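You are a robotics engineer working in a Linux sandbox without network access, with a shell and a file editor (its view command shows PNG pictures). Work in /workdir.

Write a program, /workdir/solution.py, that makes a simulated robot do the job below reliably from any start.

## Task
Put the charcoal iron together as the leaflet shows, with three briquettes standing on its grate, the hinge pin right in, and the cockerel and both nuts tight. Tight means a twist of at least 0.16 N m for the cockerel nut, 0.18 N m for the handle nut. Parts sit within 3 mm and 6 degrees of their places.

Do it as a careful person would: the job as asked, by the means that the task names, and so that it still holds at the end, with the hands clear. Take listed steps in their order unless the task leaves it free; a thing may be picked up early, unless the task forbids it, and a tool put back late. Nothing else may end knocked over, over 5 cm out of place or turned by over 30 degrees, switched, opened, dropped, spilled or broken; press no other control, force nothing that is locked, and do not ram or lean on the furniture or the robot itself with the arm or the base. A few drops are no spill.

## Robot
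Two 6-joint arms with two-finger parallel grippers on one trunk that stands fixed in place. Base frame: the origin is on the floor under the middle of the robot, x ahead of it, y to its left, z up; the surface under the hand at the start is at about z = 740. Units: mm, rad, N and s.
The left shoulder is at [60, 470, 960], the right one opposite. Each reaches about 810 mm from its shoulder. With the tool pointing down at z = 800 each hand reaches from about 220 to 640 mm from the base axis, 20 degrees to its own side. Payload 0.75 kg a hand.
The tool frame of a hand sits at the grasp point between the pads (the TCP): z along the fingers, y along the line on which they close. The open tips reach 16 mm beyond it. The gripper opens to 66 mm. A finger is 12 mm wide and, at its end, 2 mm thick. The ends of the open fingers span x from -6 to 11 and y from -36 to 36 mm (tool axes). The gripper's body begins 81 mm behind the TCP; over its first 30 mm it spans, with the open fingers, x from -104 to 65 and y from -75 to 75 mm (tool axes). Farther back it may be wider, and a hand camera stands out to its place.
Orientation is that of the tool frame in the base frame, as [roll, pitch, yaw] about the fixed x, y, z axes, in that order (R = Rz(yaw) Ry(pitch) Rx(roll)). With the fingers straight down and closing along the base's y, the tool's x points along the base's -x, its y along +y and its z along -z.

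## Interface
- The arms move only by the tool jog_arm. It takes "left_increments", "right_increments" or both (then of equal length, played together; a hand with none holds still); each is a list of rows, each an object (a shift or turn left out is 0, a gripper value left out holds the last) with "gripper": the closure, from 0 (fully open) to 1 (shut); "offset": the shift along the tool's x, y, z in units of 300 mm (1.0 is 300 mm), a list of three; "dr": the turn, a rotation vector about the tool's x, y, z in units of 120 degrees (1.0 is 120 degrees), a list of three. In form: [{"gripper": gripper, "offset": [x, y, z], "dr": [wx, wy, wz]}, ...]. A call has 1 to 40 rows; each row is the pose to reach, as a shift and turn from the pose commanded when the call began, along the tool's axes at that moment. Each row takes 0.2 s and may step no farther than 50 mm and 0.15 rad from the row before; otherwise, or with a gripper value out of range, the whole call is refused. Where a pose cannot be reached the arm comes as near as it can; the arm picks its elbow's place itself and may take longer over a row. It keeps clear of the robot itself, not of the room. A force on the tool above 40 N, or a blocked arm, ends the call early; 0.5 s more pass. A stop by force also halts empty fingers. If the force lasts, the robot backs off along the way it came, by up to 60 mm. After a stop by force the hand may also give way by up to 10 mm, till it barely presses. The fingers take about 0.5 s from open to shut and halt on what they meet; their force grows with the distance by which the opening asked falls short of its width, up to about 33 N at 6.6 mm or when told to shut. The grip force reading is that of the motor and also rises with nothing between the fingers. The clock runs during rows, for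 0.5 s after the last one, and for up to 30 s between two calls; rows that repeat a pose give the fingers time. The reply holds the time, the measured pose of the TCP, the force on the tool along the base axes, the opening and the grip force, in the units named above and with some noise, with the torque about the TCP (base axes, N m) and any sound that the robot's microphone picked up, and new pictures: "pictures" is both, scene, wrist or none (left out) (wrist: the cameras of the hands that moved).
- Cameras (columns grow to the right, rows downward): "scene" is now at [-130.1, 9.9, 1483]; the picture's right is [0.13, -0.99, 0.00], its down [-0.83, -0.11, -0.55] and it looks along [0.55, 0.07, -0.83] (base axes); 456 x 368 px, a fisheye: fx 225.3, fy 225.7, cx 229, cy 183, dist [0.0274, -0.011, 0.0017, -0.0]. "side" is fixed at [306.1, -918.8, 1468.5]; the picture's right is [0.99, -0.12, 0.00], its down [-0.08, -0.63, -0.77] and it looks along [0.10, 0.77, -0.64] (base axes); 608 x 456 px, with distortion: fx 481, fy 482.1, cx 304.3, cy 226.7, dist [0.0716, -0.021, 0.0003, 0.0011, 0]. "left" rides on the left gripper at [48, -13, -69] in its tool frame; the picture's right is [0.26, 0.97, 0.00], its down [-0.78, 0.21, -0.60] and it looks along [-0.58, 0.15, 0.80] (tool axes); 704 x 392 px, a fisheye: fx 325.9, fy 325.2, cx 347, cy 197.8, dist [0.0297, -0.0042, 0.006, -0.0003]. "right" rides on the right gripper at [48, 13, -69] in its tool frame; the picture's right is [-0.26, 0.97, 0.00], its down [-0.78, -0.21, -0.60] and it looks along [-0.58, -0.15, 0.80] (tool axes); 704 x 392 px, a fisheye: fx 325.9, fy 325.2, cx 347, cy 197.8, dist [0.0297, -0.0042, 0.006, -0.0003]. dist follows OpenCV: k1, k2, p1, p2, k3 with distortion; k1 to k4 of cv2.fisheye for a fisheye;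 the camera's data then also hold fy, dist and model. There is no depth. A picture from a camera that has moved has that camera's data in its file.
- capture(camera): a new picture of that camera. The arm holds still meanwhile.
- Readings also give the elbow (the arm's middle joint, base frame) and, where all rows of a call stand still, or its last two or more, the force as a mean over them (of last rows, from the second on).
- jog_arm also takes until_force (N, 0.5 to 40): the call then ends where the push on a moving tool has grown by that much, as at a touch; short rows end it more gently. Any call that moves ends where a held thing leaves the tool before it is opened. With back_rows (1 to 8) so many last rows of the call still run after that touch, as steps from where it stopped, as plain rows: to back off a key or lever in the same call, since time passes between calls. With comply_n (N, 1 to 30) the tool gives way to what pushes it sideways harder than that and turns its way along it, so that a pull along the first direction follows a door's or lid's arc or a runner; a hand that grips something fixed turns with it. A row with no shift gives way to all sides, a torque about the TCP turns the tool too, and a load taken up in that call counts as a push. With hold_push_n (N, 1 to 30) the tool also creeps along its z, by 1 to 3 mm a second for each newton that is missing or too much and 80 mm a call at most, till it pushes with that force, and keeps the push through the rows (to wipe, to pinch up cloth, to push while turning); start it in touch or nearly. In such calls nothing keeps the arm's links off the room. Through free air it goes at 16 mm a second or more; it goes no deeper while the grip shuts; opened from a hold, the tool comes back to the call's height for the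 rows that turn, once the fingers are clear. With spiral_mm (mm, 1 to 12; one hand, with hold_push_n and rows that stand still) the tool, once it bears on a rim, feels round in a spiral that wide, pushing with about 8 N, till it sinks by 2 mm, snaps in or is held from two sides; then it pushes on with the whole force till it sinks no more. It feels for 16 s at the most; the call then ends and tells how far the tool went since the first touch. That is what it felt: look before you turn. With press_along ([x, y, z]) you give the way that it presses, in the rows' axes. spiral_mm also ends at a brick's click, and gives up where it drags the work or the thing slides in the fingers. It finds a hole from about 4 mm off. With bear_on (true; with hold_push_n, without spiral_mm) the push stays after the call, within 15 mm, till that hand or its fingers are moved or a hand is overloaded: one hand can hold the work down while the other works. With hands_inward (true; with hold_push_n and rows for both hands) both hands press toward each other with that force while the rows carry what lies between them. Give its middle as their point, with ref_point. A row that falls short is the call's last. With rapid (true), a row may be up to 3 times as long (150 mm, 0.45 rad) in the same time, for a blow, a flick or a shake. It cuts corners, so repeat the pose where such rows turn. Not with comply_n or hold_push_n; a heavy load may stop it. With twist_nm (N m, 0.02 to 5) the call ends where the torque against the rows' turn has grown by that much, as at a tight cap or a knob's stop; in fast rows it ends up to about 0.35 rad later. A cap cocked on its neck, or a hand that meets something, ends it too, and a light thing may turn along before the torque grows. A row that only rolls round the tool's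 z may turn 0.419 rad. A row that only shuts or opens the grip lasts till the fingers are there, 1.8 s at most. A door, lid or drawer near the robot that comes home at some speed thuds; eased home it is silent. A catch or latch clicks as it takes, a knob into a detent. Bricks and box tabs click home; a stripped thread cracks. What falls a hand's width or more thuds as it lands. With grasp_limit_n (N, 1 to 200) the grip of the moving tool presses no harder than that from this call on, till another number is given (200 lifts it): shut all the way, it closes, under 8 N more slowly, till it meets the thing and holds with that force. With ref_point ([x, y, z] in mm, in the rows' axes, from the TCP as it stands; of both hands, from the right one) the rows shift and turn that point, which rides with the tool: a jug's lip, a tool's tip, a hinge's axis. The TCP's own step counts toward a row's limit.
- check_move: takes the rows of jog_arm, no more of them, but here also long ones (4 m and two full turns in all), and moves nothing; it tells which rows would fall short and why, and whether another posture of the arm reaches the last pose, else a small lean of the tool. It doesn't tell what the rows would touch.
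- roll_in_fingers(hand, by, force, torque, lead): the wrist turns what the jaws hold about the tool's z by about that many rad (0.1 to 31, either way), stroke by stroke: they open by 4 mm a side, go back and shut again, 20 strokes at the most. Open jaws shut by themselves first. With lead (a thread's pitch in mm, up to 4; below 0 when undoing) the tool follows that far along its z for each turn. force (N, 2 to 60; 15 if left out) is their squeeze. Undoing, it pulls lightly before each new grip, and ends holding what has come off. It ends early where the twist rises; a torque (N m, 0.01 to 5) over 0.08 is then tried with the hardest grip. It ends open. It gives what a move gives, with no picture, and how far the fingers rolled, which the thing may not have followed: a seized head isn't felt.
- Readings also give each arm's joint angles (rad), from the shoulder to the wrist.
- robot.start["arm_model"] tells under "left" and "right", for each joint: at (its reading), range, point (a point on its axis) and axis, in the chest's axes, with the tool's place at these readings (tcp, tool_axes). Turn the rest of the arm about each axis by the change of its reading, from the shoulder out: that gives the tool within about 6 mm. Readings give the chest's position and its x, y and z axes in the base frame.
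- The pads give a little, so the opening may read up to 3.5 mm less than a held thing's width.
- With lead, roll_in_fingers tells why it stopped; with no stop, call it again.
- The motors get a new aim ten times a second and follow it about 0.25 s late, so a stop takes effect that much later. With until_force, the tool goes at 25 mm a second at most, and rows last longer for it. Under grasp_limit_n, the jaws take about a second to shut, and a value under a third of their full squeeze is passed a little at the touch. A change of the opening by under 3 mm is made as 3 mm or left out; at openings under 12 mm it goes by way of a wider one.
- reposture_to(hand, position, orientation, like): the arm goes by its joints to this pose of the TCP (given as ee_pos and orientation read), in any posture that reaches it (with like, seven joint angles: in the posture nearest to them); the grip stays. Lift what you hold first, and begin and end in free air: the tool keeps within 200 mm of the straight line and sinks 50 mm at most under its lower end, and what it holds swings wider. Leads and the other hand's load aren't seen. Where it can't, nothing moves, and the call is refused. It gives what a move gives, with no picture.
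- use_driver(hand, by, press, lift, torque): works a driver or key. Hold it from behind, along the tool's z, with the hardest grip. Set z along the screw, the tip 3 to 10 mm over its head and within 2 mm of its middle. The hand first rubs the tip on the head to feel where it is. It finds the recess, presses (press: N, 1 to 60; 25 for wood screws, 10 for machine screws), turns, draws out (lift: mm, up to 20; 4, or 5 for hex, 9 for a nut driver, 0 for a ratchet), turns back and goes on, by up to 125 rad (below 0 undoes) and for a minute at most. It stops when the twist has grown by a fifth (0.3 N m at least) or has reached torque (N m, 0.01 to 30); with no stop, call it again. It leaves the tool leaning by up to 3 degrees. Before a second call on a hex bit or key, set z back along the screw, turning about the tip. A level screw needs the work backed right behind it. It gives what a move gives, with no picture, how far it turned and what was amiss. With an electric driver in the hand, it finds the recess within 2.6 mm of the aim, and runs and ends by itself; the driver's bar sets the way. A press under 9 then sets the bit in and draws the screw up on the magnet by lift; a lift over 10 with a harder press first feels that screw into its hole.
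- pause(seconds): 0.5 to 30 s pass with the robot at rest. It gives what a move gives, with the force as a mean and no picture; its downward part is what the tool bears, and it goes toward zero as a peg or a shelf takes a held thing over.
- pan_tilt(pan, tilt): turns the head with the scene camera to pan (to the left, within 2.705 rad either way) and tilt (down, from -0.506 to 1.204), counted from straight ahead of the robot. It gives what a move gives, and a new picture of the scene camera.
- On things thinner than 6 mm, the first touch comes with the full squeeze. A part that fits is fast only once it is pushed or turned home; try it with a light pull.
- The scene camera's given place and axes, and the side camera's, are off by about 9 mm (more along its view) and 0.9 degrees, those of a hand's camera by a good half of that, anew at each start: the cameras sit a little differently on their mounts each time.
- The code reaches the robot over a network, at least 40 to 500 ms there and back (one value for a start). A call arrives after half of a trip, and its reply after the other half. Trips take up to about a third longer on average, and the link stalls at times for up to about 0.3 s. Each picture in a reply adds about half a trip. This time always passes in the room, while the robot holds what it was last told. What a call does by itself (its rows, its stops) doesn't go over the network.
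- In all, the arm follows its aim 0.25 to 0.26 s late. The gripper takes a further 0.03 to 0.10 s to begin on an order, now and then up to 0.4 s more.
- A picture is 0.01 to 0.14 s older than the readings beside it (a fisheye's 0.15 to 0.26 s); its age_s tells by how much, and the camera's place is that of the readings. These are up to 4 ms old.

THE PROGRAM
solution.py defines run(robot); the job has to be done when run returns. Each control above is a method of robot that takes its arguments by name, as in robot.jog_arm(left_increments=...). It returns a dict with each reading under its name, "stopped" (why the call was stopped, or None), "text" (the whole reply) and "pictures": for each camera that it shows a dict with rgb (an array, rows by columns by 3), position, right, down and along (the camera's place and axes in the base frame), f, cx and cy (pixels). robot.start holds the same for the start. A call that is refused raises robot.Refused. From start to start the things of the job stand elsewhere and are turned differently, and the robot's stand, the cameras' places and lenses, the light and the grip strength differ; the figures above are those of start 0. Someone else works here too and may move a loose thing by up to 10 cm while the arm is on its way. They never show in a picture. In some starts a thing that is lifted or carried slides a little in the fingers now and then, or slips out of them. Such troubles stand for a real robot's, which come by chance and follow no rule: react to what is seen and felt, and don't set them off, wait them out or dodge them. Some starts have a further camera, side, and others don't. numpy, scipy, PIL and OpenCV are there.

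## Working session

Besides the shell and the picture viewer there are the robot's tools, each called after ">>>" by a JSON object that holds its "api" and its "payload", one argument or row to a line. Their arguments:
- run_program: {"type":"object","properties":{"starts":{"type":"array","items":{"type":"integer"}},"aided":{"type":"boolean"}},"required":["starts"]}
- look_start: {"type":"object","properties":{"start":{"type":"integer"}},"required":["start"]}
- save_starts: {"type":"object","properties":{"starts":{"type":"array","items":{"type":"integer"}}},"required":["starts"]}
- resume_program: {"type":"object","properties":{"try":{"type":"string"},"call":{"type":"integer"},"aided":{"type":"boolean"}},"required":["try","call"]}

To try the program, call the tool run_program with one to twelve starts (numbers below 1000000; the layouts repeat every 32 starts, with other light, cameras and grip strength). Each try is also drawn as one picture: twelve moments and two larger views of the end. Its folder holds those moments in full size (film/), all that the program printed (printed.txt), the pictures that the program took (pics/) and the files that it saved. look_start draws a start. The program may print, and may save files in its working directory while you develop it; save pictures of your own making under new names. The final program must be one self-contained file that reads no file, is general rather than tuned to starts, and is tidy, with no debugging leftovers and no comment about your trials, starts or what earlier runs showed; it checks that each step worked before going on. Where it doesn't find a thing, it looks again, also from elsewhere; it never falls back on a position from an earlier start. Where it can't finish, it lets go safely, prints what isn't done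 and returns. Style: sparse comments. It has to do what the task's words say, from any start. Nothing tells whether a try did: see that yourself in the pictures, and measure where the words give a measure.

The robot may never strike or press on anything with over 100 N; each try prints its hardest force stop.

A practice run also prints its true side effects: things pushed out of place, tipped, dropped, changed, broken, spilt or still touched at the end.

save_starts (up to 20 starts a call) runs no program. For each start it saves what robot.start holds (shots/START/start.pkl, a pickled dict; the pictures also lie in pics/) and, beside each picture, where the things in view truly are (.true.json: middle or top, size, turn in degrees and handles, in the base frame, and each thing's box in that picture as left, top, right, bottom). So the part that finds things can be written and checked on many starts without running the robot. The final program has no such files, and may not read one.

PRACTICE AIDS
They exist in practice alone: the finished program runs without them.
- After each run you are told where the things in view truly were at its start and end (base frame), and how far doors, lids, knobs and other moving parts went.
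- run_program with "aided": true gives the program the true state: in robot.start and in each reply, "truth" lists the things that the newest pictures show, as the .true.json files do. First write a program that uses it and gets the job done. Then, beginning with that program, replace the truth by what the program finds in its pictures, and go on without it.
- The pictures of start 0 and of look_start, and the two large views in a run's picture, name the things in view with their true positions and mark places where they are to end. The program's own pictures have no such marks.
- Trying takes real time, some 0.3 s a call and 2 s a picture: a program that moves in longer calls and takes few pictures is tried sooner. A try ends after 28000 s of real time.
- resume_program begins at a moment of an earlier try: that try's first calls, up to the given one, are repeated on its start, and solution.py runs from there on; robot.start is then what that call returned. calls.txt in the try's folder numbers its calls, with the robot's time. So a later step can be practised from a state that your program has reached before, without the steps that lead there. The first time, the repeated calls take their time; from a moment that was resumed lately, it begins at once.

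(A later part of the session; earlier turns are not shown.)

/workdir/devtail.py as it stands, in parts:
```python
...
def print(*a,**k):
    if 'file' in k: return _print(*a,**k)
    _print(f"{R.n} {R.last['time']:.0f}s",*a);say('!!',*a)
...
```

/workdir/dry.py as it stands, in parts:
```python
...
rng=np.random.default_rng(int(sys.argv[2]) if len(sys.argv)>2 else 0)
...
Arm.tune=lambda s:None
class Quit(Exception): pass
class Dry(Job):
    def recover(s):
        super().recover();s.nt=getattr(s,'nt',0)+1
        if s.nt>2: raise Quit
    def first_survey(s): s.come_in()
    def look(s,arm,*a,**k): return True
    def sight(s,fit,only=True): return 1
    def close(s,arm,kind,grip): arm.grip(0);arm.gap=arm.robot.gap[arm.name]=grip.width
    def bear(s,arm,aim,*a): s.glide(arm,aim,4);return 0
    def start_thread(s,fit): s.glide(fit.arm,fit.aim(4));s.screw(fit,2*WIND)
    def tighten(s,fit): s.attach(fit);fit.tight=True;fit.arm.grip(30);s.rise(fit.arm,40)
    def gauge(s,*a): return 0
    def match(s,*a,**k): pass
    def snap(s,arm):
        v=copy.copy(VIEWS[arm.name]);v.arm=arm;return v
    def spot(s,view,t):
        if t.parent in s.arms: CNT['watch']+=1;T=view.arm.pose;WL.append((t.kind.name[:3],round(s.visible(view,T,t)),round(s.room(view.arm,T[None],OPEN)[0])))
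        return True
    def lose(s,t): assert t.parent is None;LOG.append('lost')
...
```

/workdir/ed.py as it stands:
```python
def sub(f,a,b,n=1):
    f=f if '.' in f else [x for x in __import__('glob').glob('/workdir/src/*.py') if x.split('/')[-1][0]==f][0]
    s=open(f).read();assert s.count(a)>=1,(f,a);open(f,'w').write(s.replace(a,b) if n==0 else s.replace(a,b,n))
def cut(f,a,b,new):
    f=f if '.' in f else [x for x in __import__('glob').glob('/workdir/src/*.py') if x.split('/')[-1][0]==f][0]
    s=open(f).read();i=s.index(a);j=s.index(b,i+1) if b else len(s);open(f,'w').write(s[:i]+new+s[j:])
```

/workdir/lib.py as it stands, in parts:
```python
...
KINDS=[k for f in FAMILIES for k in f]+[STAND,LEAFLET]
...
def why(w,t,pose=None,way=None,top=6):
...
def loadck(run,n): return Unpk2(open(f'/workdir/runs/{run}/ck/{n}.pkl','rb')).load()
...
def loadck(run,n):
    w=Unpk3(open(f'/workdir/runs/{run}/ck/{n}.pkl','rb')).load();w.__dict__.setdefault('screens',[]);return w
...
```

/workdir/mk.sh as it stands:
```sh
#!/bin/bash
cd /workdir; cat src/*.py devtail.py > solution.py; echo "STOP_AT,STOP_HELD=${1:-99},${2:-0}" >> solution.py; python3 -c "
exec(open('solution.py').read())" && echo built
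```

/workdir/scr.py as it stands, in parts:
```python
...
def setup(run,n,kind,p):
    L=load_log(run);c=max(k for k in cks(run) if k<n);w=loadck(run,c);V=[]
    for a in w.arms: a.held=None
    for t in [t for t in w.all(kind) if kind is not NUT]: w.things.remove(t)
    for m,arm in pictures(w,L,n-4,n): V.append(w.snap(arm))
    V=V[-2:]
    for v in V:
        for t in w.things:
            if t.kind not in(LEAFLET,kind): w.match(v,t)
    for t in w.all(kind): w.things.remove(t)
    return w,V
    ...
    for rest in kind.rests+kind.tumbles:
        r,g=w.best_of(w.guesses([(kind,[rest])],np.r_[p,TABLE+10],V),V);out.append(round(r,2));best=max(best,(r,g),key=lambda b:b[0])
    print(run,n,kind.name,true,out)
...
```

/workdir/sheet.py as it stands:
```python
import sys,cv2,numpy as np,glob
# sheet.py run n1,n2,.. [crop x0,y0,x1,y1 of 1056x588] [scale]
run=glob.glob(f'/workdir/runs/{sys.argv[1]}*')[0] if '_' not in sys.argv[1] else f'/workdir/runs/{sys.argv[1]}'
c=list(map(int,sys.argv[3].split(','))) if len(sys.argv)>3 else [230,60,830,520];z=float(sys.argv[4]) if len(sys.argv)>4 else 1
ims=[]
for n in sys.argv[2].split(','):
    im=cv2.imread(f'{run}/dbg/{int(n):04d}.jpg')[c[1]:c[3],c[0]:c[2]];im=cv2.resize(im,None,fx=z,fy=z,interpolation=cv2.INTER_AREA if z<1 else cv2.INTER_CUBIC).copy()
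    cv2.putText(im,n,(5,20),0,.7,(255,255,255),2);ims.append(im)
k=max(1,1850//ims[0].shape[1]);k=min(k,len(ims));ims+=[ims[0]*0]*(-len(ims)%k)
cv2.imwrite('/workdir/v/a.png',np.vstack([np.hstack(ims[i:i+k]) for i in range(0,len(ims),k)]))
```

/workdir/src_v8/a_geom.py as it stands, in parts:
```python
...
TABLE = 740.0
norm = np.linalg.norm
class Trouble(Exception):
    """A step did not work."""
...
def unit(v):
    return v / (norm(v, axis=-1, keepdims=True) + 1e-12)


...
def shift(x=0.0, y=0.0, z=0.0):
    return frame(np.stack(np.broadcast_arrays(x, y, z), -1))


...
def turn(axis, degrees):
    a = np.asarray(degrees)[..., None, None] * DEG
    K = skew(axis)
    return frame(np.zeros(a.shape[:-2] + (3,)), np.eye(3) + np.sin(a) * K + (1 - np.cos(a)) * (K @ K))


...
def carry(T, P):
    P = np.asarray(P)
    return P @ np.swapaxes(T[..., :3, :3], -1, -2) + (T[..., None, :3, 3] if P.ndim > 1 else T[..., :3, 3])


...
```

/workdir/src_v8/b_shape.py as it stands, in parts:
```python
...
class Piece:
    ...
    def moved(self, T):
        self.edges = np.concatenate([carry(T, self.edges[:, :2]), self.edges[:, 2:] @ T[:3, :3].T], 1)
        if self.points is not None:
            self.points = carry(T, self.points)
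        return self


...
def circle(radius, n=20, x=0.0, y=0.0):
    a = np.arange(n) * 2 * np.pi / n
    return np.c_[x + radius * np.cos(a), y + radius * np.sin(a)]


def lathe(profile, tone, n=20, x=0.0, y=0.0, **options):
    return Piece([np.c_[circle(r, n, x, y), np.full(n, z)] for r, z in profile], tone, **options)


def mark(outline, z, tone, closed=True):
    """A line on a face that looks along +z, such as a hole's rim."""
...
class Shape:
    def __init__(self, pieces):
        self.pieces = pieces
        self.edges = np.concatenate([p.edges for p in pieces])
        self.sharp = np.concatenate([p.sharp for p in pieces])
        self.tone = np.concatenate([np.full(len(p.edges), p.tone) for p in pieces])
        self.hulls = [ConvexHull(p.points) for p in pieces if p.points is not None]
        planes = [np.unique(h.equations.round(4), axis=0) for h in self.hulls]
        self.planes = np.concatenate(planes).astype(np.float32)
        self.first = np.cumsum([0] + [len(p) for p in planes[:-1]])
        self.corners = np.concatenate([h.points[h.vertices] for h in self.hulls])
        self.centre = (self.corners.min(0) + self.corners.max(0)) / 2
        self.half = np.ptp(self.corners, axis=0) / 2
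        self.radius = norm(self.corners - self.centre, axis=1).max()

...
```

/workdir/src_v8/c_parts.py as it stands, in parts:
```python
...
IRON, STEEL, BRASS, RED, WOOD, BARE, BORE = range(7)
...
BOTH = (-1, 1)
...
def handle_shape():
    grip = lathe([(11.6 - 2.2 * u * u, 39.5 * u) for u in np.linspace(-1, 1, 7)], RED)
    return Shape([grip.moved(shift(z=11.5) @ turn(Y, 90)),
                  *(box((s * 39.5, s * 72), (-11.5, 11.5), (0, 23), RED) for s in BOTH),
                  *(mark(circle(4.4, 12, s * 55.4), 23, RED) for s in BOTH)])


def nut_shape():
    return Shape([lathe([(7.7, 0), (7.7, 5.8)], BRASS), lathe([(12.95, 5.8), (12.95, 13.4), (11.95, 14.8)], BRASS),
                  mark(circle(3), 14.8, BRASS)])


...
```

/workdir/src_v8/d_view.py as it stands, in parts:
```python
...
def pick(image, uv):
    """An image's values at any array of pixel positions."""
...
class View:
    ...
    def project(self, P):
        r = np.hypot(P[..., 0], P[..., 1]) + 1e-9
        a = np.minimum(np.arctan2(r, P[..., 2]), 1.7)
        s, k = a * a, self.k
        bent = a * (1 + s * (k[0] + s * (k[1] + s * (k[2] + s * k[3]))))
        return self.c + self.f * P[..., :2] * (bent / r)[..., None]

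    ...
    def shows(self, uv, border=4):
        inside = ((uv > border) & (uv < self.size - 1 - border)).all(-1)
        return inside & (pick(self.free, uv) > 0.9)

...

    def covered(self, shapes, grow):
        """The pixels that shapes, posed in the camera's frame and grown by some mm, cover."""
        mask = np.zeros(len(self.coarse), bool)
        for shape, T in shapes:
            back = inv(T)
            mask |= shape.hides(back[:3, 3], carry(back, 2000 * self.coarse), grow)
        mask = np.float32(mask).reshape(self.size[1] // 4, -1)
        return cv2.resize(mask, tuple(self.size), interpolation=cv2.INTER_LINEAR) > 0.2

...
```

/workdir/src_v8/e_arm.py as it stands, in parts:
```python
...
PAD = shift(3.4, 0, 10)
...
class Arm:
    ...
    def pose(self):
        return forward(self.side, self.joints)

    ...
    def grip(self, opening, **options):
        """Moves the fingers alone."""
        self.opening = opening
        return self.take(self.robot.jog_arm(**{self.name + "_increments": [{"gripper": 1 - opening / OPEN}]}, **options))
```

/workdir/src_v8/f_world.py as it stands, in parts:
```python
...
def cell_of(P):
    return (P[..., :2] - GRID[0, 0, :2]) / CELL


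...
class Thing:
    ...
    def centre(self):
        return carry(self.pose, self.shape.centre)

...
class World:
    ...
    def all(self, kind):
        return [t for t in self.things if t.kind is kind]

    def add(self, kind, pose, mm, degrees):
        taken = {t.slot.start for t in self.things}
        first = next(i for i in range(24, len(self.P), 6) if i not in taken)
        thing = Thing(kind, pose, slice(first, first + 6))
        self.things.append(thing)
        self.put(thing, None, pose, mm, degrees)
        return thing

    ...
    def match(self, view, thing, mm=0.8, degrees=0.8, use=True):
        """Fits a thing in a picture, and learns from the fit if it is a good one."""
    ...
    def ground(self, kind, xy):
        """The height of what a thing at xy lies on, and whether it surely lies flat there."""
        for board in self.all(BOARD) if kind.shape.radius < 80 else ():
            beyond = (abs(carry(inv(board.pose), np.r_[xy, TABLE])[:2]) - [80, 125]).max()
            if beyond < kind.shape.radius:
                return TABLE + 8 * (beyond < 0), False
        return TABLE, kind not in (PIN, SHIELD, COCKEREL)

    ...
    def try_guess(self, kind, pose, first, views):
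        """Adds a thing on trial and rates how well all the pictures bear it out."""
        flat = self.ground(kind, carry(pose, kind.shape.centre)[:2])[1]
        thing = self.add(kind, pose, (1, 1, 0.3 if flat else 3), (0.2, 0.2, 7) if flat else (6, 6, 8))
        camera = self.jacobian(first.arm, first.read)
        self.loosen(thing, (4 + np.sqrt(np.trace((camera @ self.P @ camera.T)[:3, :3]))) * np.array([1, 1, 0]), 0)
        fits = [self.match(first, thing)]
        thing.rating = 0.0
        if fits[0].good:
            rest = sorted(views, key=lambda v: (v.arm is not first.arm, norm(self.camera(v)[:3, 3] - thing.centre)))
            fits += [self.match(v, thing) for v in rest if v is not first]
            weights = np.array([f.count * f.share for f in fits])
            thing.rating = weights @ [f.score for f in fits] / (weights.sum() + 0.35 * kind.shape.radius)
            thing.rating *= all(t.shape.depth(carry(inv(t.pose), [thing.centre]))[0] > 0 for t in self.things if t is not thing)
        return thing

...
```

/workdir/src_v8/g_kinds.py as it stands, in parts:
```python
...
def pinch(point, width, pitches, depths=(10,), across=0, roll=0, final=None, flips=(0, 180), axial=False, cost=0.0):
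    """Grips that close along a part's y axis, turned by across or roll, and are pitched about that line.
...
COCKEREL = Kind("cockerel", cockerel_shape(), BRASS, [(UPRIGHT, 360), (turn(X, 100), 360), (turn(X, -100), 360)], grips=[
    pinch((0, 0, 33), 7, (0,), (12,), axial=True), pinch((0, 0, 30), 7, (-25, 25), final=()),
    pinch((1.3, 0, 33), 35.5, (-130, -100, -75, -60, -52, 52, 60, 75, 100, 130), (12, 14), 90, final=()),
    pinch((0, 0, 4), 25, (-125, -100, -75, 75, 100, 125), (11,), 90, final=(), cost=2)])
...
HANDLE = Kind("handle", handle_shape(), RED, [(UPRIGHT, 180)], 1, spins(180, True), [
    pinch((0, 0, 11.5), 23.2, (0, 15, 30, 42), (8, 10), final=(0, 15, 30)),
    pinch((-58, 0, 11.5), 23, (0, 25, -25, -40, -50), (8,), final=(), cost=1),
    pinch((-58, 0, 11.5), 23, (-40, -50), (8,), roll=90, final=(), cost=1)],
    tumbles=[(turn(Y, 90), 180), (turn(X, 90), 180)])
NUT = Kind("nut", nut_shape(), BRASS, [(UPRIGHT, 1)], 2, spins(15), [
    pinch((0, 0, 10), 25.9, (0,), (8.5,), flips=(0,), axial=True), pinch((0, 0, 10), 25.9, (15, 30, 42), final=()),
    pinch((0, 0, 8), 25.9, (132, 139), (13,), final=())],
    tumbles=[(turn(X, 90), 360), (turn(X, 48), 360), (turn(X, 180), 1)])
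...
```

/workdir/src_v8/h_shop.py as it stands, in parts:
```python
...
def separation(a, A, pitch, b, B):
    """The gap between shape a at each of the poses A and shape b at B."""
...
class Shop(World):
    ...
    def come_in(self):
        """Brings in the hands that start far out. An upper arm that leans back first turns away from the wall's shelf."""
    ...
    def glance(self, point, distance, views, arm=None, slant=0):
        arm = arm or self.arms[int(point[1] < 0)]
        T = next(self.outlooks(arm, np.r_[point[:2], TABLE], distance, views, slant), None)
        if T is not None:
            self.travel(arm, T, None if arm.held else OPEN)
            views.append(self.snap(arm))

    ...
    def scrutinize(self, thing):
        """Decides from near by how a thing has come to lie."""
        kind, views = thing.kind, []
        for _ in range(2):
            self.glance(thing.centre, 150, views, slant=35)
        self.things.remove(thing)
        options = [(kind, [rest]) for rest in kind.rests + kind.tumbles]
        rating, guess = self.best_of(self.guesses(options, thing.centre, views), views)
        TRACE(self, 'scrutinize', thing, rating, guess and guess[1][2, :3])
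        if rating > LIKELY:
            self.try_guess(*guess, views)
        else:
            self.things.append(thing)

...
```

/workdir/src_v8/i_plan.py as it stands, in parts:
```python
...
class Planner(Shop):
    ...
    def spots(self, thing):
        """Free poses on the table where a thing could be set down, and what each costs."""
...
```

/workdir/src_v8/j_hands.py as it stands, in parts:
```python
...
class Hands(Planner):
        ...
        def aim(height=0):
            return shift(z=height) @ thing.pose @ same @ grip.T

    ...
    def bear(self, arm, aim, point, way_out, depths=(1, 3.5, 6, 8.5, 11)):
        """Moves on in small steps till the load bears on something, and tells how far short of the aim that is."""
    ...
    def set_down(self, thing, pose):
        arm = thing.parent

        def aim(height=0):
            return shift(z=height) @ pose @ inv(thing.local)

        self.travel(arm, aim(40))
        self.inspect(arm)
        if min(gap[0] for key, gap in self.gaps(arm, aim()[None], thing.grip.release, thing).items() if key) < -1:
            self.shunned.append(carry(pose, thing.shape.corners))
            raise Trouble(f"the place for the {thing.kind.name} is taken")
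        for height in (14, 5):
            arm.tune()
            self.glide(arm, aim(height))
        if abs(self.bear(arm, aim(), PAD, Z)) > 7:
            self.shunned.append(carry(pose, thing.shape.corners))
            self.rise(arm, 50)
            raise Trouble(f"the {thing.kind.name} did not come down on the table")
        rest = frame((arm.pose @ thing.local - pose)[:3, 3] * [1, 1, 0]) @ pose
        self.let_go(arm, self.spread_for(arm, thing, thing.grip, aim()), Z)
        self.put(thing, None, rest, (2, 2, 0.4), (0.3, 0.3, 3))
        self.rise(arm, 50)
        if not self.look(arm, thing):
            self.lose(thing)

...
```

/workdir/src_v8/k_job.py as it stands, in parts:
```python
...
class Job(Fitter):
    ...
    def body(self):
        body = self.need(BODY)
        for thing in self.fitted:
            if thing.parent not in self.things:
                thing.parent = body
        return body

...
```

View /workdir/v/a.png

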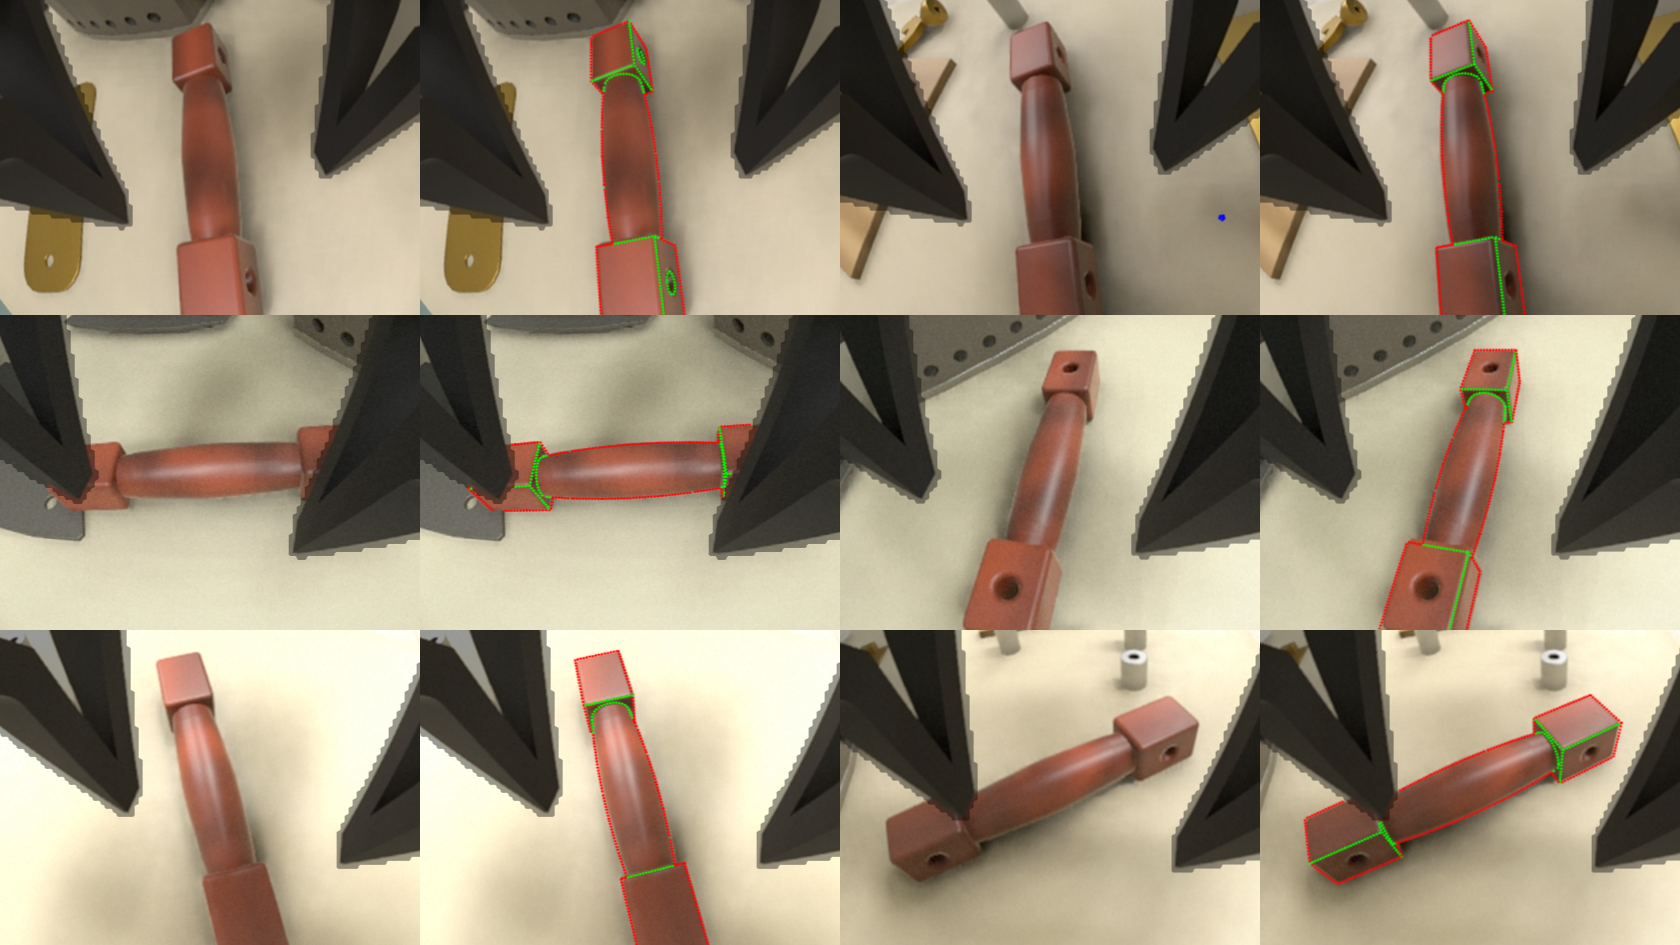

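```bash
cd /workdir && cat > x4.py <<'E'
exec(open('/workdir/lib.py').read())
for run,n in(('031_start1',131),('031_start3',131)):
    w=loadck(run,n);t=w.all(HANDLE)[0];print(run,t.centre,t.pose[2,:3]);why(w,t,top=8)
    sp,f=w.spots(t);print(len(sp),np.unique(sp[:,2,:3].round(1),axis=0,return_counts=True))
    up=sp[abs(sp[:,2,0])>.9];print(carry(up[0],t.shape.centre))
    i=norm(carry(up,t.shape.centre)[:,:2]-[450,200],axis=1).argmin();why(w,t,up[i],top=8)
E
OMP_NUM_THREADS=1 python3 x4.py
```

```text
031_start1 [377.59 -79.25 751.61] [0. 1. 0.]
  handle [378. -79. 752.] 2 options
     r g26 w23 lean40 c1.3 einf long sleeve-0.2 table2.2
     r g28 w23 lean50 c2.0 einf long sleeve-5.7 platform-3.1
1388 (array([[-1.,  0.,  0.],
       [ 0.,  0.,  1.]]), array([1002,  386]))
[ 280. -540.  812.]
  handle [430. 210. 812.] 28 options
     l g28 w23 lean40 c0.7 e0.1 lid24.6 body25.5
     l g24 w23 lean40 c0.7 e0.1 platform21.6 lid24.4
     l g28 w23 lean40 c0.7 e0.2 body22.0 lid24.0
     l g26 w23 lean50 c0.9 e0.1 lid21.0 body25.9
     l g22 w23 lean50 c1.0 e0.1 lid21.0 platform23.6
     l g29 w23 lean40 c1.1 e0.1 lid24.5 body25.4
     l g25 w23 lean40 c1.2 e0.1 lid24.2 body26.7
     l g29 w23 lean40 c1.2 e0.2 lid24.6 body25.4
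031_start3 [354.28 198.16 751.63] [0. 1. 0.]
  handle [354. 198. 752.] 2 options
     l g27 w23 lean40 c0.7 einf lid-21.1 table2.4
     l g26 w23 lean40 c2.2 einf lid-24.5 table2.4
1027 (array([[-1.,  0.,  0.],
       [ 0.,  0.,  1.]]), array([814, 213]))
[ 280. -390.  812.]
  handle [430. 210. 812.] 28 options
     l g28 w23 lean40 c0.7 e0.1 body25.1 grate27.3
     l g28 w23 lean40 c0.7 e0.1 body22.5 grate27.4
     l g24 w23 lean40 c0.8 e0.1 platform21.6 body23.4
     l g26 w23 lean50 c0.9 e0.1 body24.6 grate28.0
     l g15 w23.2 lean48 c0.9 e0.1 platform21.4 lid21.5
     l g14 w23.2 lean48 c0.9 e0.1 lid21.1 body21.8
     l g22 w23 lean50 c1.0 e0.1 lid21.6 platform23.6
     l g29 w23 lean40 c1.1 e0.1 body24.8 grate29.9
```

```bash
cd /workdir && grep -E "^(4[2-9]|5[0-9]) " runs/031_start9/trace.txt | cut -c1-150; python3 sheet.py 031_start9 46,50,52,59 380,150,700,420 1.4
```

```text
44 175s look r nut:0.81/1.00[ 0.1 -0.3 -0.6][-0.4  0.6 -0.6]
45 177s look r nut:0.76/1.00[-0.2  0.5 -0.2][ 0.6 -0.3 -0.5]
46 178s look r nut:0.81/1.00[-0.1 -0.   0.4][ 0.6 -0.5 -0.4]
48 181s reached r gap35.5 F[-2.  1.  3.] [ 0.4  0.2 -0.4]
49 182s close r gap24.1 F[-1. -1.  6.] w25.9
50 184s look r nut:0.72/0.80[-0.1  0.1  0.4][ 0.4 -0.3 -0.1]
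50 184s plan nut[ 253. -470.  801.] r41@[ 253. -470.] r51@[ 310. -480.]
52 193s look r nut:0.59/0.77[-1.   0.1  5.6][ 5.3 -5.9  0.5]
56 199s bear r gap24.1 F[-6. -0.  9.] -1.2 [-0.2 -0.4 -2.3]
59 204s look r nut:0.78/0.57[-0.  -1.3 -0.1][-0.9  1.  -0.2]
59 204s RIGHTED nut[ 311. -480.  753.] [0.5 0.9 0. ] [([307.0, -480.0, 752.0], 90, 120)]
59 204s == CK 0 cpu39
```

View /workdir/v/a.png

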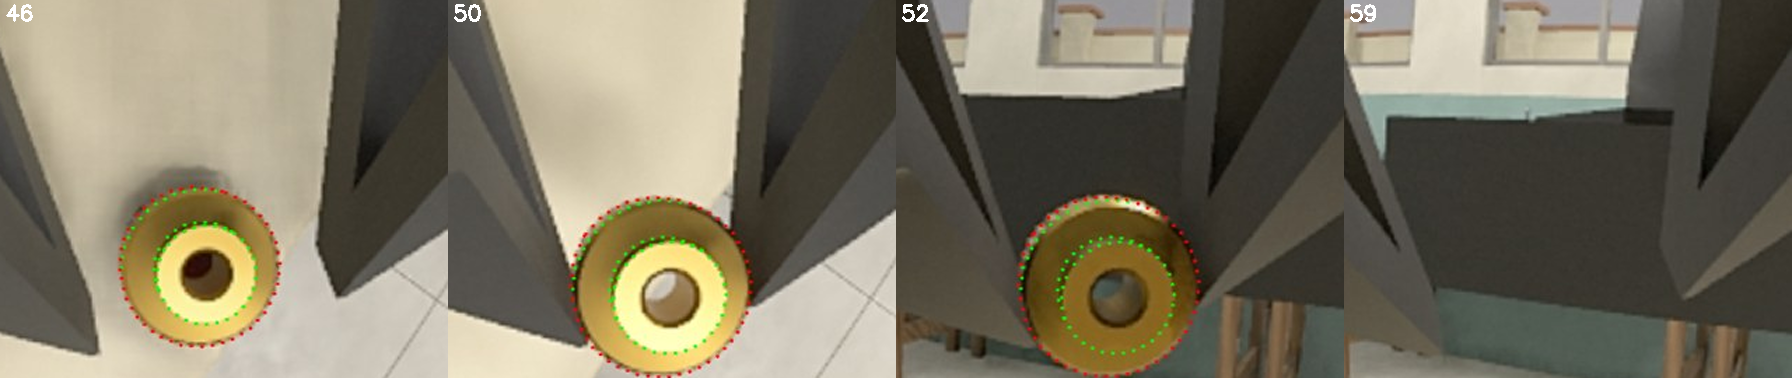

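```bash
cd /workdir && python3 - <<'E'
from ed import *
sub('c','''    return Shape([lathe([(7.7, 0), (7.7, 5.8)], BRASS), lathe([(12.95, 5.8), (12.95, 13.4), (11.95, 14.8)], BRASS),
                  mark(circle(3), 14.8, BRASS)])''','''    return Shape([lathe([(7.7, 0), (7.7, 4)], BRASS), lathe([(8.5, 4), (12.95, 6.2), (12.95, 13.4), (11.95, 14.8)], BRASS),
                  mark(circle(3), 14.8, BRASS), mark(circle(3.6), 0, BRASS).moved(turn(X, 180))])''')
sub('c','''                  *(mark(circle(4.4, 12, s * 55.4), 23, RED) for s in BOTH)])''','''                  *(mark(circle(4.4, 12, s * 55.4), 23, RED) for s in BOTH),
                  *(mark(circle(4.4, 12, s * 55.4), 0, RED).moved(turn(X, 180)) for s in BOTH)])''')
sub('b','''        self.hulls = [''','''        self.holes = [p.edges for p in pieces if p.points is None and (p.edges[:, 2] == p.edges[0, 2]).all()]
        self.hulls = [''')
sub('d','''    def covered(self''','''    def hollowness(self, shape, T):
        """How much darker than their rims the holes are that a shape at T turns to the camera, less what is due."""
        total = 0.0
        for edges in shape.holes:
            rim = carry(T, edges[:, 0])
            middle = rim.mean(0)
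            uv = self.project(middle + np.multiply.outer([0.55, 1.5], rim - middle))
            within, beyond = pick(self.light, uv) + 0.02
            facing = -unit(middle) @ T[:3, :3] @ edges[0, 2]
            total += max(facing - 0.2, 0) * self.shows(uv).all() * (np.mean(np.clip(1 - within / beyond, -1, 1)) - 0.2)
        return total

    def covered(self''')
sub('f','''            fits += [self.match(v, thing) for v in rest if v is not first]
            weights = np.array([f.count * f.share for f in fits])
            thing.rating = weights @ [f.score for f in fits] / (weights.sum() + 0.35 * kind.shape.radius)
''','''            rest.remove(first)
            fits += [self.match(v, thing) for v in rest]
            weights, scores = np.transpose([(f.count * f.share, f.score) for f in fits])
            if kind.tumbles and kind in self.fallen:
                scores += [0.5 * v.hollowness(kind.shape, f.T) for v, f in zip([first, *rest], fits)]
            thing.rating = weights @ scores / (weights.sum() + 0.35 * kind.shape.radius)
''')
sub('h','self.glance(thing.centre, 150, views, slant=35)','self.glance(thing.centre, 125 + kind.shape.radius, views, slant=35)')
sub('g','''    pinch((-58, 0, 11.5), 23, (-40, -50), (8,), roll=90, final=(), cost=1)],''','''    pinch((-58, 0, 11.5), 23, (-40, -50), (8,), roll=90, final=(), cost=1),
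    *(pinch((x, 0, 11.5), 23, (36, 44, 52), (8,), roll=90, final=(), cost=1) for x in (-18, 0, 18))],''')
sub('j','''        if abs(self.bear(arm, aim(), PAD, Z)) > 7:''','''        if not -15 < self.bear(arm, aim(), PAD, Z, np.arange(1, 20, 2.5)) < 7:''')
E
sed -i "s/for a in w.arms: a.held=None/w.fallen.add(kind)\n    for a in w.arms: a.held=None/; s/out.append(round(r,2))/out.append(float(round(r,2)))/" scr.py; OMP_NUM_THREADS=1 python3 scr.py 0,1,2,3,4,5,6,7,8,9; python3 -c "
exec(open('lib.py').read())
print([(k.name,len(k.shape.holes)) for k in KINDS])"
```

```text
031_start1 60 nut down [0.8, 0.3, 0.43, 0.94]
031_start1 147 nut up [0.92, 0.37, 0.47, 0.25]
031_start3 37 nut up [0.97, 0.38, 0.4, 0.42]
031_start9 41 nut down [0.74, 0.28, 0.32, 0.95]
031_start14 38 nut ? [0.99, 0.46, 0.39, 0.11]
031_start14 111 nut ? [0.5, 0.28, 0.3, 0.9]
031_start3 167 nut up [0.93, 0.45, 0.5, 0.58]
031_start1 131 handle side [0.34, 0.0, 0.49]
031_start3 131 handle up [0.77, 0.0, 0.62]
031_start9 96 handle ? [0.51, 0.0, 0.66]
[('body', 5), ('lid', 3), ('grate', 9), ('board', 0), ('shield', 2), ('briquette', 1), ('handle', 4), ('hinge pin', 0), ('cockerel', 1), ('shutter', 0), ('nut', 2), ('short sleeve', 2), ('long sleeve', 2), ('stand', 0), ('leaflet', 0)]
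```

```bash
cd /workdir && python3 - <<'E'
s=open('dry.py').read()
if 'SLIP' not in s:
    s=s.replace("        if s.nt>2: raise Quit","        if s.nt>2+CNT['slip']*3: raise Quit")
    s=s.replace("    def first_survey(s): s.come_in()","""    def first_survey(s): s.come_in()
    def take(s,t,link):
        super().take(t,link)
        if rng.random()<SLIP:
            k=t.kind;arm=link.arm;c=t.centre[:2];far=rng.random()*.7*(rng.random()<.5);c=c+far*(s.body().centre[:2]-c)+rng.normal(0,30,2)
            rests=[r for r in k.rests+k.tumbles*(k is NUT)+k.tumbles[1:]*2*(k is HANDLE) if carry(r[0],k.shape.corners)[:,2].min()<1]
            if k is COCKEREL: rests=rests[1:]
            rest=rests[rng.integers(len(rests))][0]
            for i in range(300):
                T=shift(*(c+rng.normal(0,i*.7,2)),TABLE)@turn(Z,rng.uniform(0,360))@rest
                on=s.ground(k,carry(T,k.shape.centre)[:2])[0];T=shift(z=on-TABLE)@T
                if pick(s.inland,cell_of(carry(T,k.shape.centre)[None]))[0]>.05 and min(separation(k.shape,(shift(z=1)@T)[None],5,o.shape,o.pose)[0] for o in s.things if o is not t)>.5: break
            arm.held=None;t.parent=None;t.local=T;s.fallen.add(k);arm.grip(20);CNT['slip']+=1
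            raise Trouble(f'SLIP {k.name} {t.centre.round()} {T[2,:3].round(1)}')""")
    s=s.replace("class Quit(Exception): pass","class Quit(Exception): pass\nSLIP=float(os.environ.get('SLIP',0))")
    open('dry.py','w').write(s)
E
export OMP_NUM_THREADS=1; ./mk.sh 99 0; rm -rf src_v8; cp -r src src_v8; (SLIP=0.2 nice python3 dry.py 0,1,2,3,4,5,6,7,8,9,10,11,12,13,14,15 5 > dry_s0.txt 2>&1 &) ; (SLIP=0.2 nice python3 dry.py 16,17,18,19,20,21,22,23,24,25,26,27,28,29,30,31 6 > dry_s1.txt 2>&1 &); sleep 150; cut -c1-300 dry_s0.txt dry_s1.txt
```

```text
built
0 OK sim1327 calls584 cpu63 {'put grate': 1, 'put lid': 1, 'put short sleeve': 3, 'drag': 4, 'put shutter': 1, 'put briquette': 1, 'slip': 3, 'put handle': 1, 'watch': 1, 'put cockerel': 2} [('hin', 200, 41)]
1 OK sim1366 calls588 cpu57 {'put handle': 2, 'put lid': 1, 'drag': 4, 'put shutter': 1, 'slip': 3, 'put briquette': 1, 'put long sleeve': 1, 'watch': 1, 'put cockerel': 2, 'put short sleeve': 1} [('hin', 200, 40)]
   LIMIT left -0.03 nut
16 OK sim1497 calls644 cpu70 {'put grate': 1, 'put lid': 1, 'put handle': 1, 'drag': 6, 'put briquette': 3, 'slip': 5, 'watch': 1, 'put cockerel': 1, 'put short sleeve': 2, 'put nut': 1} [('hin', 192, 37)]
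17 OK sim1301 calls548 cpu38 {'put handle': 1, 'drag': 4, 'slip': 5, 'put shutter': 1, 'put briquette': 1, 'watch': 1, 'put cockerel': 1, 'put long sleeve': 1} [('hin', 168, 36)]
```

```bash
cd /workdir && for d in runs/030_* runs/031_*; do echo $d $(ls -tr --time-style=full-iso -l $d/dbg | awk 'NR==2{print substr($7,1,8)} END{print substr($7,1,8)}') $(stat -c %y $d/film.png | cut -c12-19) $(tail -1 $d/printed.txt); done; ls runs | cut -d_ -f1 | uniq -c | awk '{printf "%s:%s ",$2,$1}'
```

```text
runs/030_start134 17:44:22 18:28:26 00:00:00 fitted 10 calls 822 t 1956.6 cpu 200
runs/030_start148 17:44:26 18:21:06 00:00:00 fitted 10 calls 704 t 1719.3 cpu 187
runs/030_start158 17:46:33 17:50:55 00:00:00 fitted 1 calls 473 t 1860.7 cpu 202
runs/030_start159 17:44:24 18:29:19 00:00:00 fitted 16 calls 848 t 1904.6 cpu 150
runs/031_start1 19:04:59 19:13:02 00:00:00 fitted 0 calls 168 t 546.8 cpu 75
runs/031_start14 19:03:15 19:09:50 00:00:00 fitted 0 calls 127 t 385.7 cpu 58
runs/031_start3 19:03:25 19:13:10 00:00:00 fitted 0 calls 169 t 570.9 cpu 80
runs/031_start9 19:03:07 19:10:31 00:00:00 fitted 0 calls 135 t 429.9 cpu 64
002:1 004:1 005:2 006:2 007:1 008:1 009:1 010:2 011:4 012:12 013:4 014:2 015:2 016:4 017:1 018:1 019:1 020:1 021:1 022:1 023:1 024:1 025:1 026:1 027:1 028:4 029:4 030:4 031:4 
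```

```bash
cd /workdir && for d in runs/012_* runs/02[0-9]_*; do echo $d $(find $d -type f -newermt '2020-01-01' -printf '%TT\n' | sort | cut -c1-8 | sed -n '1p;$p') $(tail -1 $d/printed.txt | cut -c1-50); done
```

```text
runs/012_start1 10:09:20 10:11:44 144
runs/012_start12 10:11:17 10:13:35 137
runs/012_start15 10:10:16 10:12:46 149
runs/012_start18 10:12:08 10:14:06 117
runs/012_start2 10:10:21 10:12:46 144
runs/012_start23 10:10:23 10:12:52 147
runs/012_start27 10:09:20 10:11:50 149
runs/012_start4 10:10:23 10:12:52 148
runs/012_start5 10:09:20 10:11:43 142
runs/012_start6 10:11:15 10:13:25 130
runs/012_start8 10:09:20 10:11:52 151
runs/012_start9 10:11:23 10:13:36 132
runs/020_start18 12:41:11 12:43:39 fitted 5 calls 393 t 936.0 cpu 14
runs/021_start18 12:45:55 12:48:04 fitted 5 calls 399 t 938.4 cpu 11
runs/022_start18 12:49:42 12:52:11 fitted 5 calls 401 t 953.6 cpu 11
runs/023_start18 12:53:56 13:06:08 fitted 7 calls 563 t 1368.1 cpu 42
runs/024_start18 13:10:20 13:17:22 fitted 2 calls 168 t 451.1 cpu 2
runs/025_start18 13:18:15 13:30:20 fitted 7 calls 566 t 1380.7 cpu 9
runs/026_start18 13:33:12 13:44:05 fitted 7 calls 657 t 1585.8 cpu 10
runs/027_start18 13:49:15 14:26:19 fitted 16 calls 929 t 2277.8 cpu 40
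runs/028_start100 15:03:37 15:32:35 fitted 5 calls 398 t 1017.8 cpu 98
runs/028_start111 15:03:38 15:10:28 fitted 0 calls 49 t 254.5 cpu 73
runs/028_start119 15:03:37 15:43:13 fitted 7 calls 560 t 1478.6 cpu 133
runs/028_start137 15:03:38 16:02:14 fitted 16 calls 877 t 2142.8 cpu 152
runs/029_start132 16:28:20 17:24:33 fitted 16 calls 818 t 2158.1 cpu 162
runs/029_start140 16:28:21 17:13:44 fitted 9 calls 745 t 1856.4 cpu 179
runs/029_start143 16:28:22 17:13:36 fitted 16 calls 747 t 1753.8 cpu 125
runs/029_start151 16:28:22 17:20:39 fitted 16 calls 823 t 2007.7 cpu 158
```

>>> {"api": "run_program", "payload": {
  "starts": [166,180,172,190]
}}

```text
start 166: the program ran to its end; ended at 2019 s after 866 calls; force stops 0; side effects: none; picture: runs/032_start166/film.png
truly, at the start (base frame, mm): charcoal iron body middle [539.0, 22.0, 787.0], turned -136.0 degrees; air shutter middle [466.0, -464.0, 746.0], turned -46.0 degrees; fire grate middle [536.0, 349.0, 768.0], turned -78.0 degrees; charcoal briquette middle [723.0, 388.0, 762.0], turned 15.0 degrees; charcoal briquette middle [691.0, 259.0, 762.0], turned -97.0 degrees; charcoal briquette middle [584.0, 216.0, 762.0], turned 47.0 degrees; iron lid middle [388.0, 314.0, 792.0], turned -94.0 degrees; hinge pin middle [481.0, -320.0, 756.0], turned -90.0 degrees; heat shield middle [653.0, -241.0, 759.0], turned -91.0 degrees; wooden handle middle [355.0, 83.0, 752.0], turned -112.0 degrees; short sleeve middle [579.0, -164.0, 750.0], turned -154.0 degrees; long sleeve middle [356.0, -116.0, 759.0], turned -25.0 degrees; short sleeve middle [579.0, -240.0, 750.0], turned 153.0 degrees; long sleeve middle [786.0, -346.0, 759.0], turned 141.0 degrees; cockerel nut middle [433.0, -199.0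, 757.0], turned 46.0 degrees; handle nut middle [627.0, -479.0, 747.0], turned 13.0 degrees
truly, at the end (base frame, mm): charcoal iron body middle [377.0, 1.0, 787.0], turned 76.0 degrees; air shutter middle [352.0, -102.0, 779.0], turned 76.0 degrees; fire grate middle [375.0, -12.0, 780.0], turned 77.0 degrees; charcoal briquette middle [362.0, -60.0, 783.0], turned -104.0 degrees; charcoal briquette middle [374.0, -16.0, 783.0], turned 16.0 degrees; charcoal briquette middle [384.0, 32.0, 783.0], turned 16.0 degrees; iron lid middle [377.0, 2.0, 870.0], turned 77.0 degrees; hinge pin middle [357.0, -109.0, 825.0], turned 76.0 degrees; heat shield middle [373.0, -11.0, 842.0], turned -103.0 degrees; wooden handle middle [374.0, -12.0, 893.0], turned -103.0 degrees; short sleeve middle [360.0, -65.0, 831.0], turned -60.0 degrees; long sleeve middle [360.0, -65.0, 862.0], turned -22.0 degrees; short sleeve middle [386.0, 42.0, 831.0], turned 141.0 degrees; long sleeve middle [387.0, 42.0, 862.0], turned 154.0 degrees; cockerel nut middle [398.0, 88.0, 848.0], turned -110.0 degrees; handle nut middle [386.0, 42.0, 912.0], turned -154.0 degrees
405 1002s Trying again: the cockerel seems to have moved
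557 1320s Trying again: no way was found to bring the shield to its seat
623 1471s Trying again: the long sleeve seems to have moved
629 1482s Trying again: the fingers did not get round the long sleeve
632 1489s Trying again: the long sleeve seems to have moved
FINISHED
fitted 16 calls 866 t 2019.4 cpu 182

start 180: the program ran to its end; ended at 1901 s after 555 calls; force stops 0; side effects: ci lid is still touched; picture: runs/032_start180/film.png
truly, at the start (base frame, mm): charcoal iron body middle [571.0, 57.0, 787.0], turned -28.0 degrees; air shutter middle [312.0, -38.0, 746.0], turned -162.0 degrees; fire grate middle [521.0, 459.0, 768.0], turned -75.0 degrees; charcoal briquette middle [705.0, 471.0, 762.0], turned -42.0 degrees; charcoal briquette middle [629.0, 403.0, 762.0], turned -178.0 degrees; charcoal briquette middle [578.0, 263.0, 762.0], turned -140.0 degrees; iron lid middle [372.0, 310.0, 792.0], turned -87.0 degrees; hinge pin middle [484.0, -302.0, 756.0], turned -90.0 degrees; heat shield middle [662.0, -152.0, 759.0], turned -61.0 degrees; wooden handle middle [366.0, 100.0, 752.0], turned -114.0 degrees; short sleeve middle [409.0, -49.0, 750.0], turned 114.0 degrees; long sleeve middle [337.0, -278.0, 747.0], turned -90.0 degrees; short sleeve middle [321.0, -189.0, 750.0], turned -32.0 degrees; long sleeve middle [577.0, -442.0, 759.0], turned -108.0 degrees; cockerel nut middle [323.0, -441.0, 749.0], turned -75.0 degrees; handle nut middle [476.0, -494.0, 747.0], turned -126.0 degrees
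truly, at the end (base frame, mm): charcoal iron body middle [480.0, 242.0, 787.0], turned 76.0 degrees; air shutter middle [454.0, 139.0, 779.0], turned 76.0 degrees; fire grate middle [476.0, 228.0, 780.0], turned 76.0 degrees; charcoal briquette middle [467.0, 182.0, 783.0], turned -49.0 degrees; charcoal briquette middle [478.0, 228.0, 783.0], turned -110.0 degrees; charcoal briquette middle [487.0, 273.0, 783.0], turned -55.0 degrees; iron lid middle [231.0, 238.0, 773.0], turned 158.0 degrees; hinge pin middle [484.0, -302.0, 756.0], turned -90.0 degrees; heat shield middle [662.0, -152.0, 759.0], turned -61.0 degrees; wooden handle middle [507.0, 378.0, 752.0], turned -27.0 degrees; short sleeve middle [522.0, -78.0, 750.0], turned 74.0 degrees; long sleeve middle [337.0, -278.0, 747.0], turned -90.0 degrees; short sleeve middle [321.0, -189.0, 750.0], turned -32.0 degrees; long sleeve middle [577.0, -442.0, 759.0], turned -108.0 degrees; cockerel nut middle [323.0, -441.0, 749.0], turned -75.0 degrees; handle nut middle [476.0, -494.0, 747.0], turned -126.0 degrees
270 720s Trying again: the left arm was halted: stopped in row 4 (left hand): the held thing left the tool; the commanded pose is now the measured one
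318 916s Trying again: the lid was not found
356 1072s Trying again: the lid was not found
394 1232s Trying again: the lid was not found
433 1392s Trying again: the lid was not found
472 1552s Trying again: the lid was not found
511 1715s Trying again: the lid was not found
552 1885s Trying again: the lid was not found
GAVE UP
fitted 5 calls 555 t 1901.0 cpu 154

start 172: the program ran to its end; ended at 2069 s after 869 calls; force stops 0; side effects: none; picture: runs/032_start172/film.png
truly, at the start (base frame, mm): charcoal iron body middle [523.0, 26.0, 787.0], turned 62.0 degrees; air shutter middle [471.0, -469.0, 746.0], turned -91.0 degrees; fire grate middle [556.0, 311.0, 768.0], turned -82.0 degrees; charcoal briquette middle [730.0, 468.0, 762.0], turned -163.0 degrees; charcoal briquette middle [672.0, 374.0, 762.0], turned 100.0 degrees; charcoal briquette middle [663.0, 202.0, 762.0], turned -174.0 degrees; iron lid middle [381.0, 356.0, 792.0], turned -96.0 degrees; hinge pin middle [481.0, -370.0, 756.0], turned -90.0 degrees; heat shield middle [637.0, -243.0, 759.0], turned -70.0 degrees; wooden handle middle [322.0, 16.0, 752.0], turned -85.0 degrees; short sleeve middle [323.0, -332.0, 750.0], turned -128.0 degrees; long sleeve middle [362.0, -100.0, 759.0], turned 33.0 degrees; short sleeve middle [384.0, 24.0, 750.0], turned -23.0 degrees; long sleeve middle [322.0, -186.0, 759.0], turned 101.0 degrees; cockerel nut middle [354.0, -419.0, 752.0], turned 77.0 degrees; handle nut middle [551.0, -541.0, 747.0], turned 82.0 degrees
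truly, at the end (base frame, mm): charcoal iron body middle [361.0, -15.0, 787.0], turned 91.0 degrees; air shutter middle [363.0, -121.0, 779.0], turned 91.0 degrees; fire grate middle [362.0, -29.0, 780.0], turned 91.0 degrees; charcoal briquette middle [364.0, -77.0, 783.0], turned 91.0 degrees; charcoal briquette middle [361.0, 15.0, 783.0], turned -29.0 degrees; iron lid middle [362.0, -15.0, 870.0], turned 91.0 degrees; hinge pin middle [369.0, -127.0, 825.0], turned 91.0 degrees; heat shield middle [362.0, -28.0, 842.0], turned -89.0 degrees; wooden handle middle [362.0, -30.0, 893.0], turned 90.0 degrees; short sleeve middle [361.0, 27.0, 831.0], turned 144.0 degrees; long sleeve middle [361.0, 27.0, 862.0], turned 159.0 degrees; short sleeve middle [362.0, -84.0, 831.0], turned -67.0 degrees; long sleeve middle [364.0, -84.0, 862.0], turned -158.0 degrees; cockerel nut middle [359.0, 75.0, 848.0], turned 54.0 degrees; handle nut middle [361.0, 26.0, 917.0], turned 38.0 degrees; handle nut middle [363.0, -84.0, 912.0], turned 16.0 degrees
130 364s Trying again: the grate stuck 51 mm from its seat
147 409s Trying again: the grate stuck 58 mm from its seat
621 1468s Trying again: no way was found to bring the shield to its seat
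835 1942s Trying again: the nut was not gripped well
854 2034s Trying again: there is no room to grip the nut
856 2038s Trying again: there is no room to grip the nut
858 2042s Trying again: there is no room to grip the nut
860 2046s Trying again: there is no room to grip the nut
862 2050s Trying again: there is no room to grip the nut
864 2053s Trying again: there is no room to grip the nut
866 2057s Trying again: there is no room to grip the nut
GAVE UP
fitted 15 calls 869 t 2068.7 cpu 184

start 190: the program ran to its end; ended at 2507 s after 1047 calls; force stops 0; side effects: none; picture: runs/032_start190/film.png
truly, at the start (base frame, mm): charcoal iron body middle [569.0, 59.0, 787.0], turned 104.0 degrees; air shutter middle [399.0, -50.0, 751.0], turned -63.0 degrees; fire grate middle [478.0, 400.0, 768.0], turned -90.0 degrees; charcoal briquette middle [690.0, 455.0, 762.0], turned 2.0 degrees; charcoal briquette middle [582.0, 356.0, 762.0], turned 90.0 degrees; charcoal briquette middle [562.0, 260.0, 762.0], turned -91.0 degrees; iron lid middle [351.0, 329.0, 792.0], turned -87.0 degrees; hinge pin middle [431.0, -270.0, 756.0], turned -90.0 degrees; heat shield middle [554.0, -226.0, 759.0], turned -100.0 degrees; wooden handle middle [391.0, 118.0, 752.0], turned 157.0 degrees; short sleeve middle [272.0, -272.0, 750.0], turned 53.0 degrees; long sleeve middle [319.0, -31.0, 759.0], turned 172.0 degrees; short sleeve middle [463.0, -319.0, 758.0], turned -48.0 degrees; long sleeve middle [699.0, -288.0, 759.0], turned -49.0 degrees; cockerel nut middle [395.0, -390.0, 749.0], turned 0.0 degrees; handle nut middle [582.0, -407.0, 747.0], turned -80.0 degrees
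truly, at the end (base frame, mm): charcoal iron body middle [377.0, 74.0, 787.0], turned 49.0 degrees; air shutter middle [308.0, -6.0, 779.0], turned 49.0 degrees; fire grate middle [370.0, 63.0, 780.0], turned 49.0 degrees; charcoal briquette middle [335.0, 26.0, 783.0], turned -11.0 degrees; charcoal briquette middle [366.0, 60.0, 783.0], turned 109.0 degrees; iron lid middle [377.0, 74.0, 870.0], turned 49.0 degrees; hinge pin middle [309.0, -14.0, 825.0], turned 49.0 degrees; heat shield middle [368.0, 63.0, 842.0], turned -131.0 degrees; wooden handle middle [367.0, 63.0, 893.0], turned 49.0 degrees; short sleeve middle [332.0, 22.0, 831.0], turned -152.0 degrees; long sleeve middle [332.0, 22.0, 862.0], turned 88.0 degrees; short sleeve middle [404.0, 105.0, 831.0], turned -21.0 degrees; long sleeve middle [404.0, 104.0, 862.0], turned -52.0 degrees; cockerel nut middle [437.0, 142.0, 848.0], turned 43.0 degrees; handle nut middle [404.0, 105.0, 912.0], turned 101.0 degrees; handle nut middle [332.0, 22.0, 912.0], turned 82.0 degrees
94 291s Trying again: the right arm was halted: stopped in row 7 (right hand): the held thing left the tool; the commanded pose is now the measured one
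327 821s Trying again: the hinge pin stuck 89 mm from its seat
347 871s Trying again: the hinge pin stuck 88 mm from its seat
531 1326s Trying again: the cockerel did not catch on its thread
551 1384s Trying again: the cockerel did not catch on its thread
582 1463s Trying again: the cockerel did not catch on its thread
FINISHED
fitted 16 calls 1047 t 2506.9 cpu 230
```

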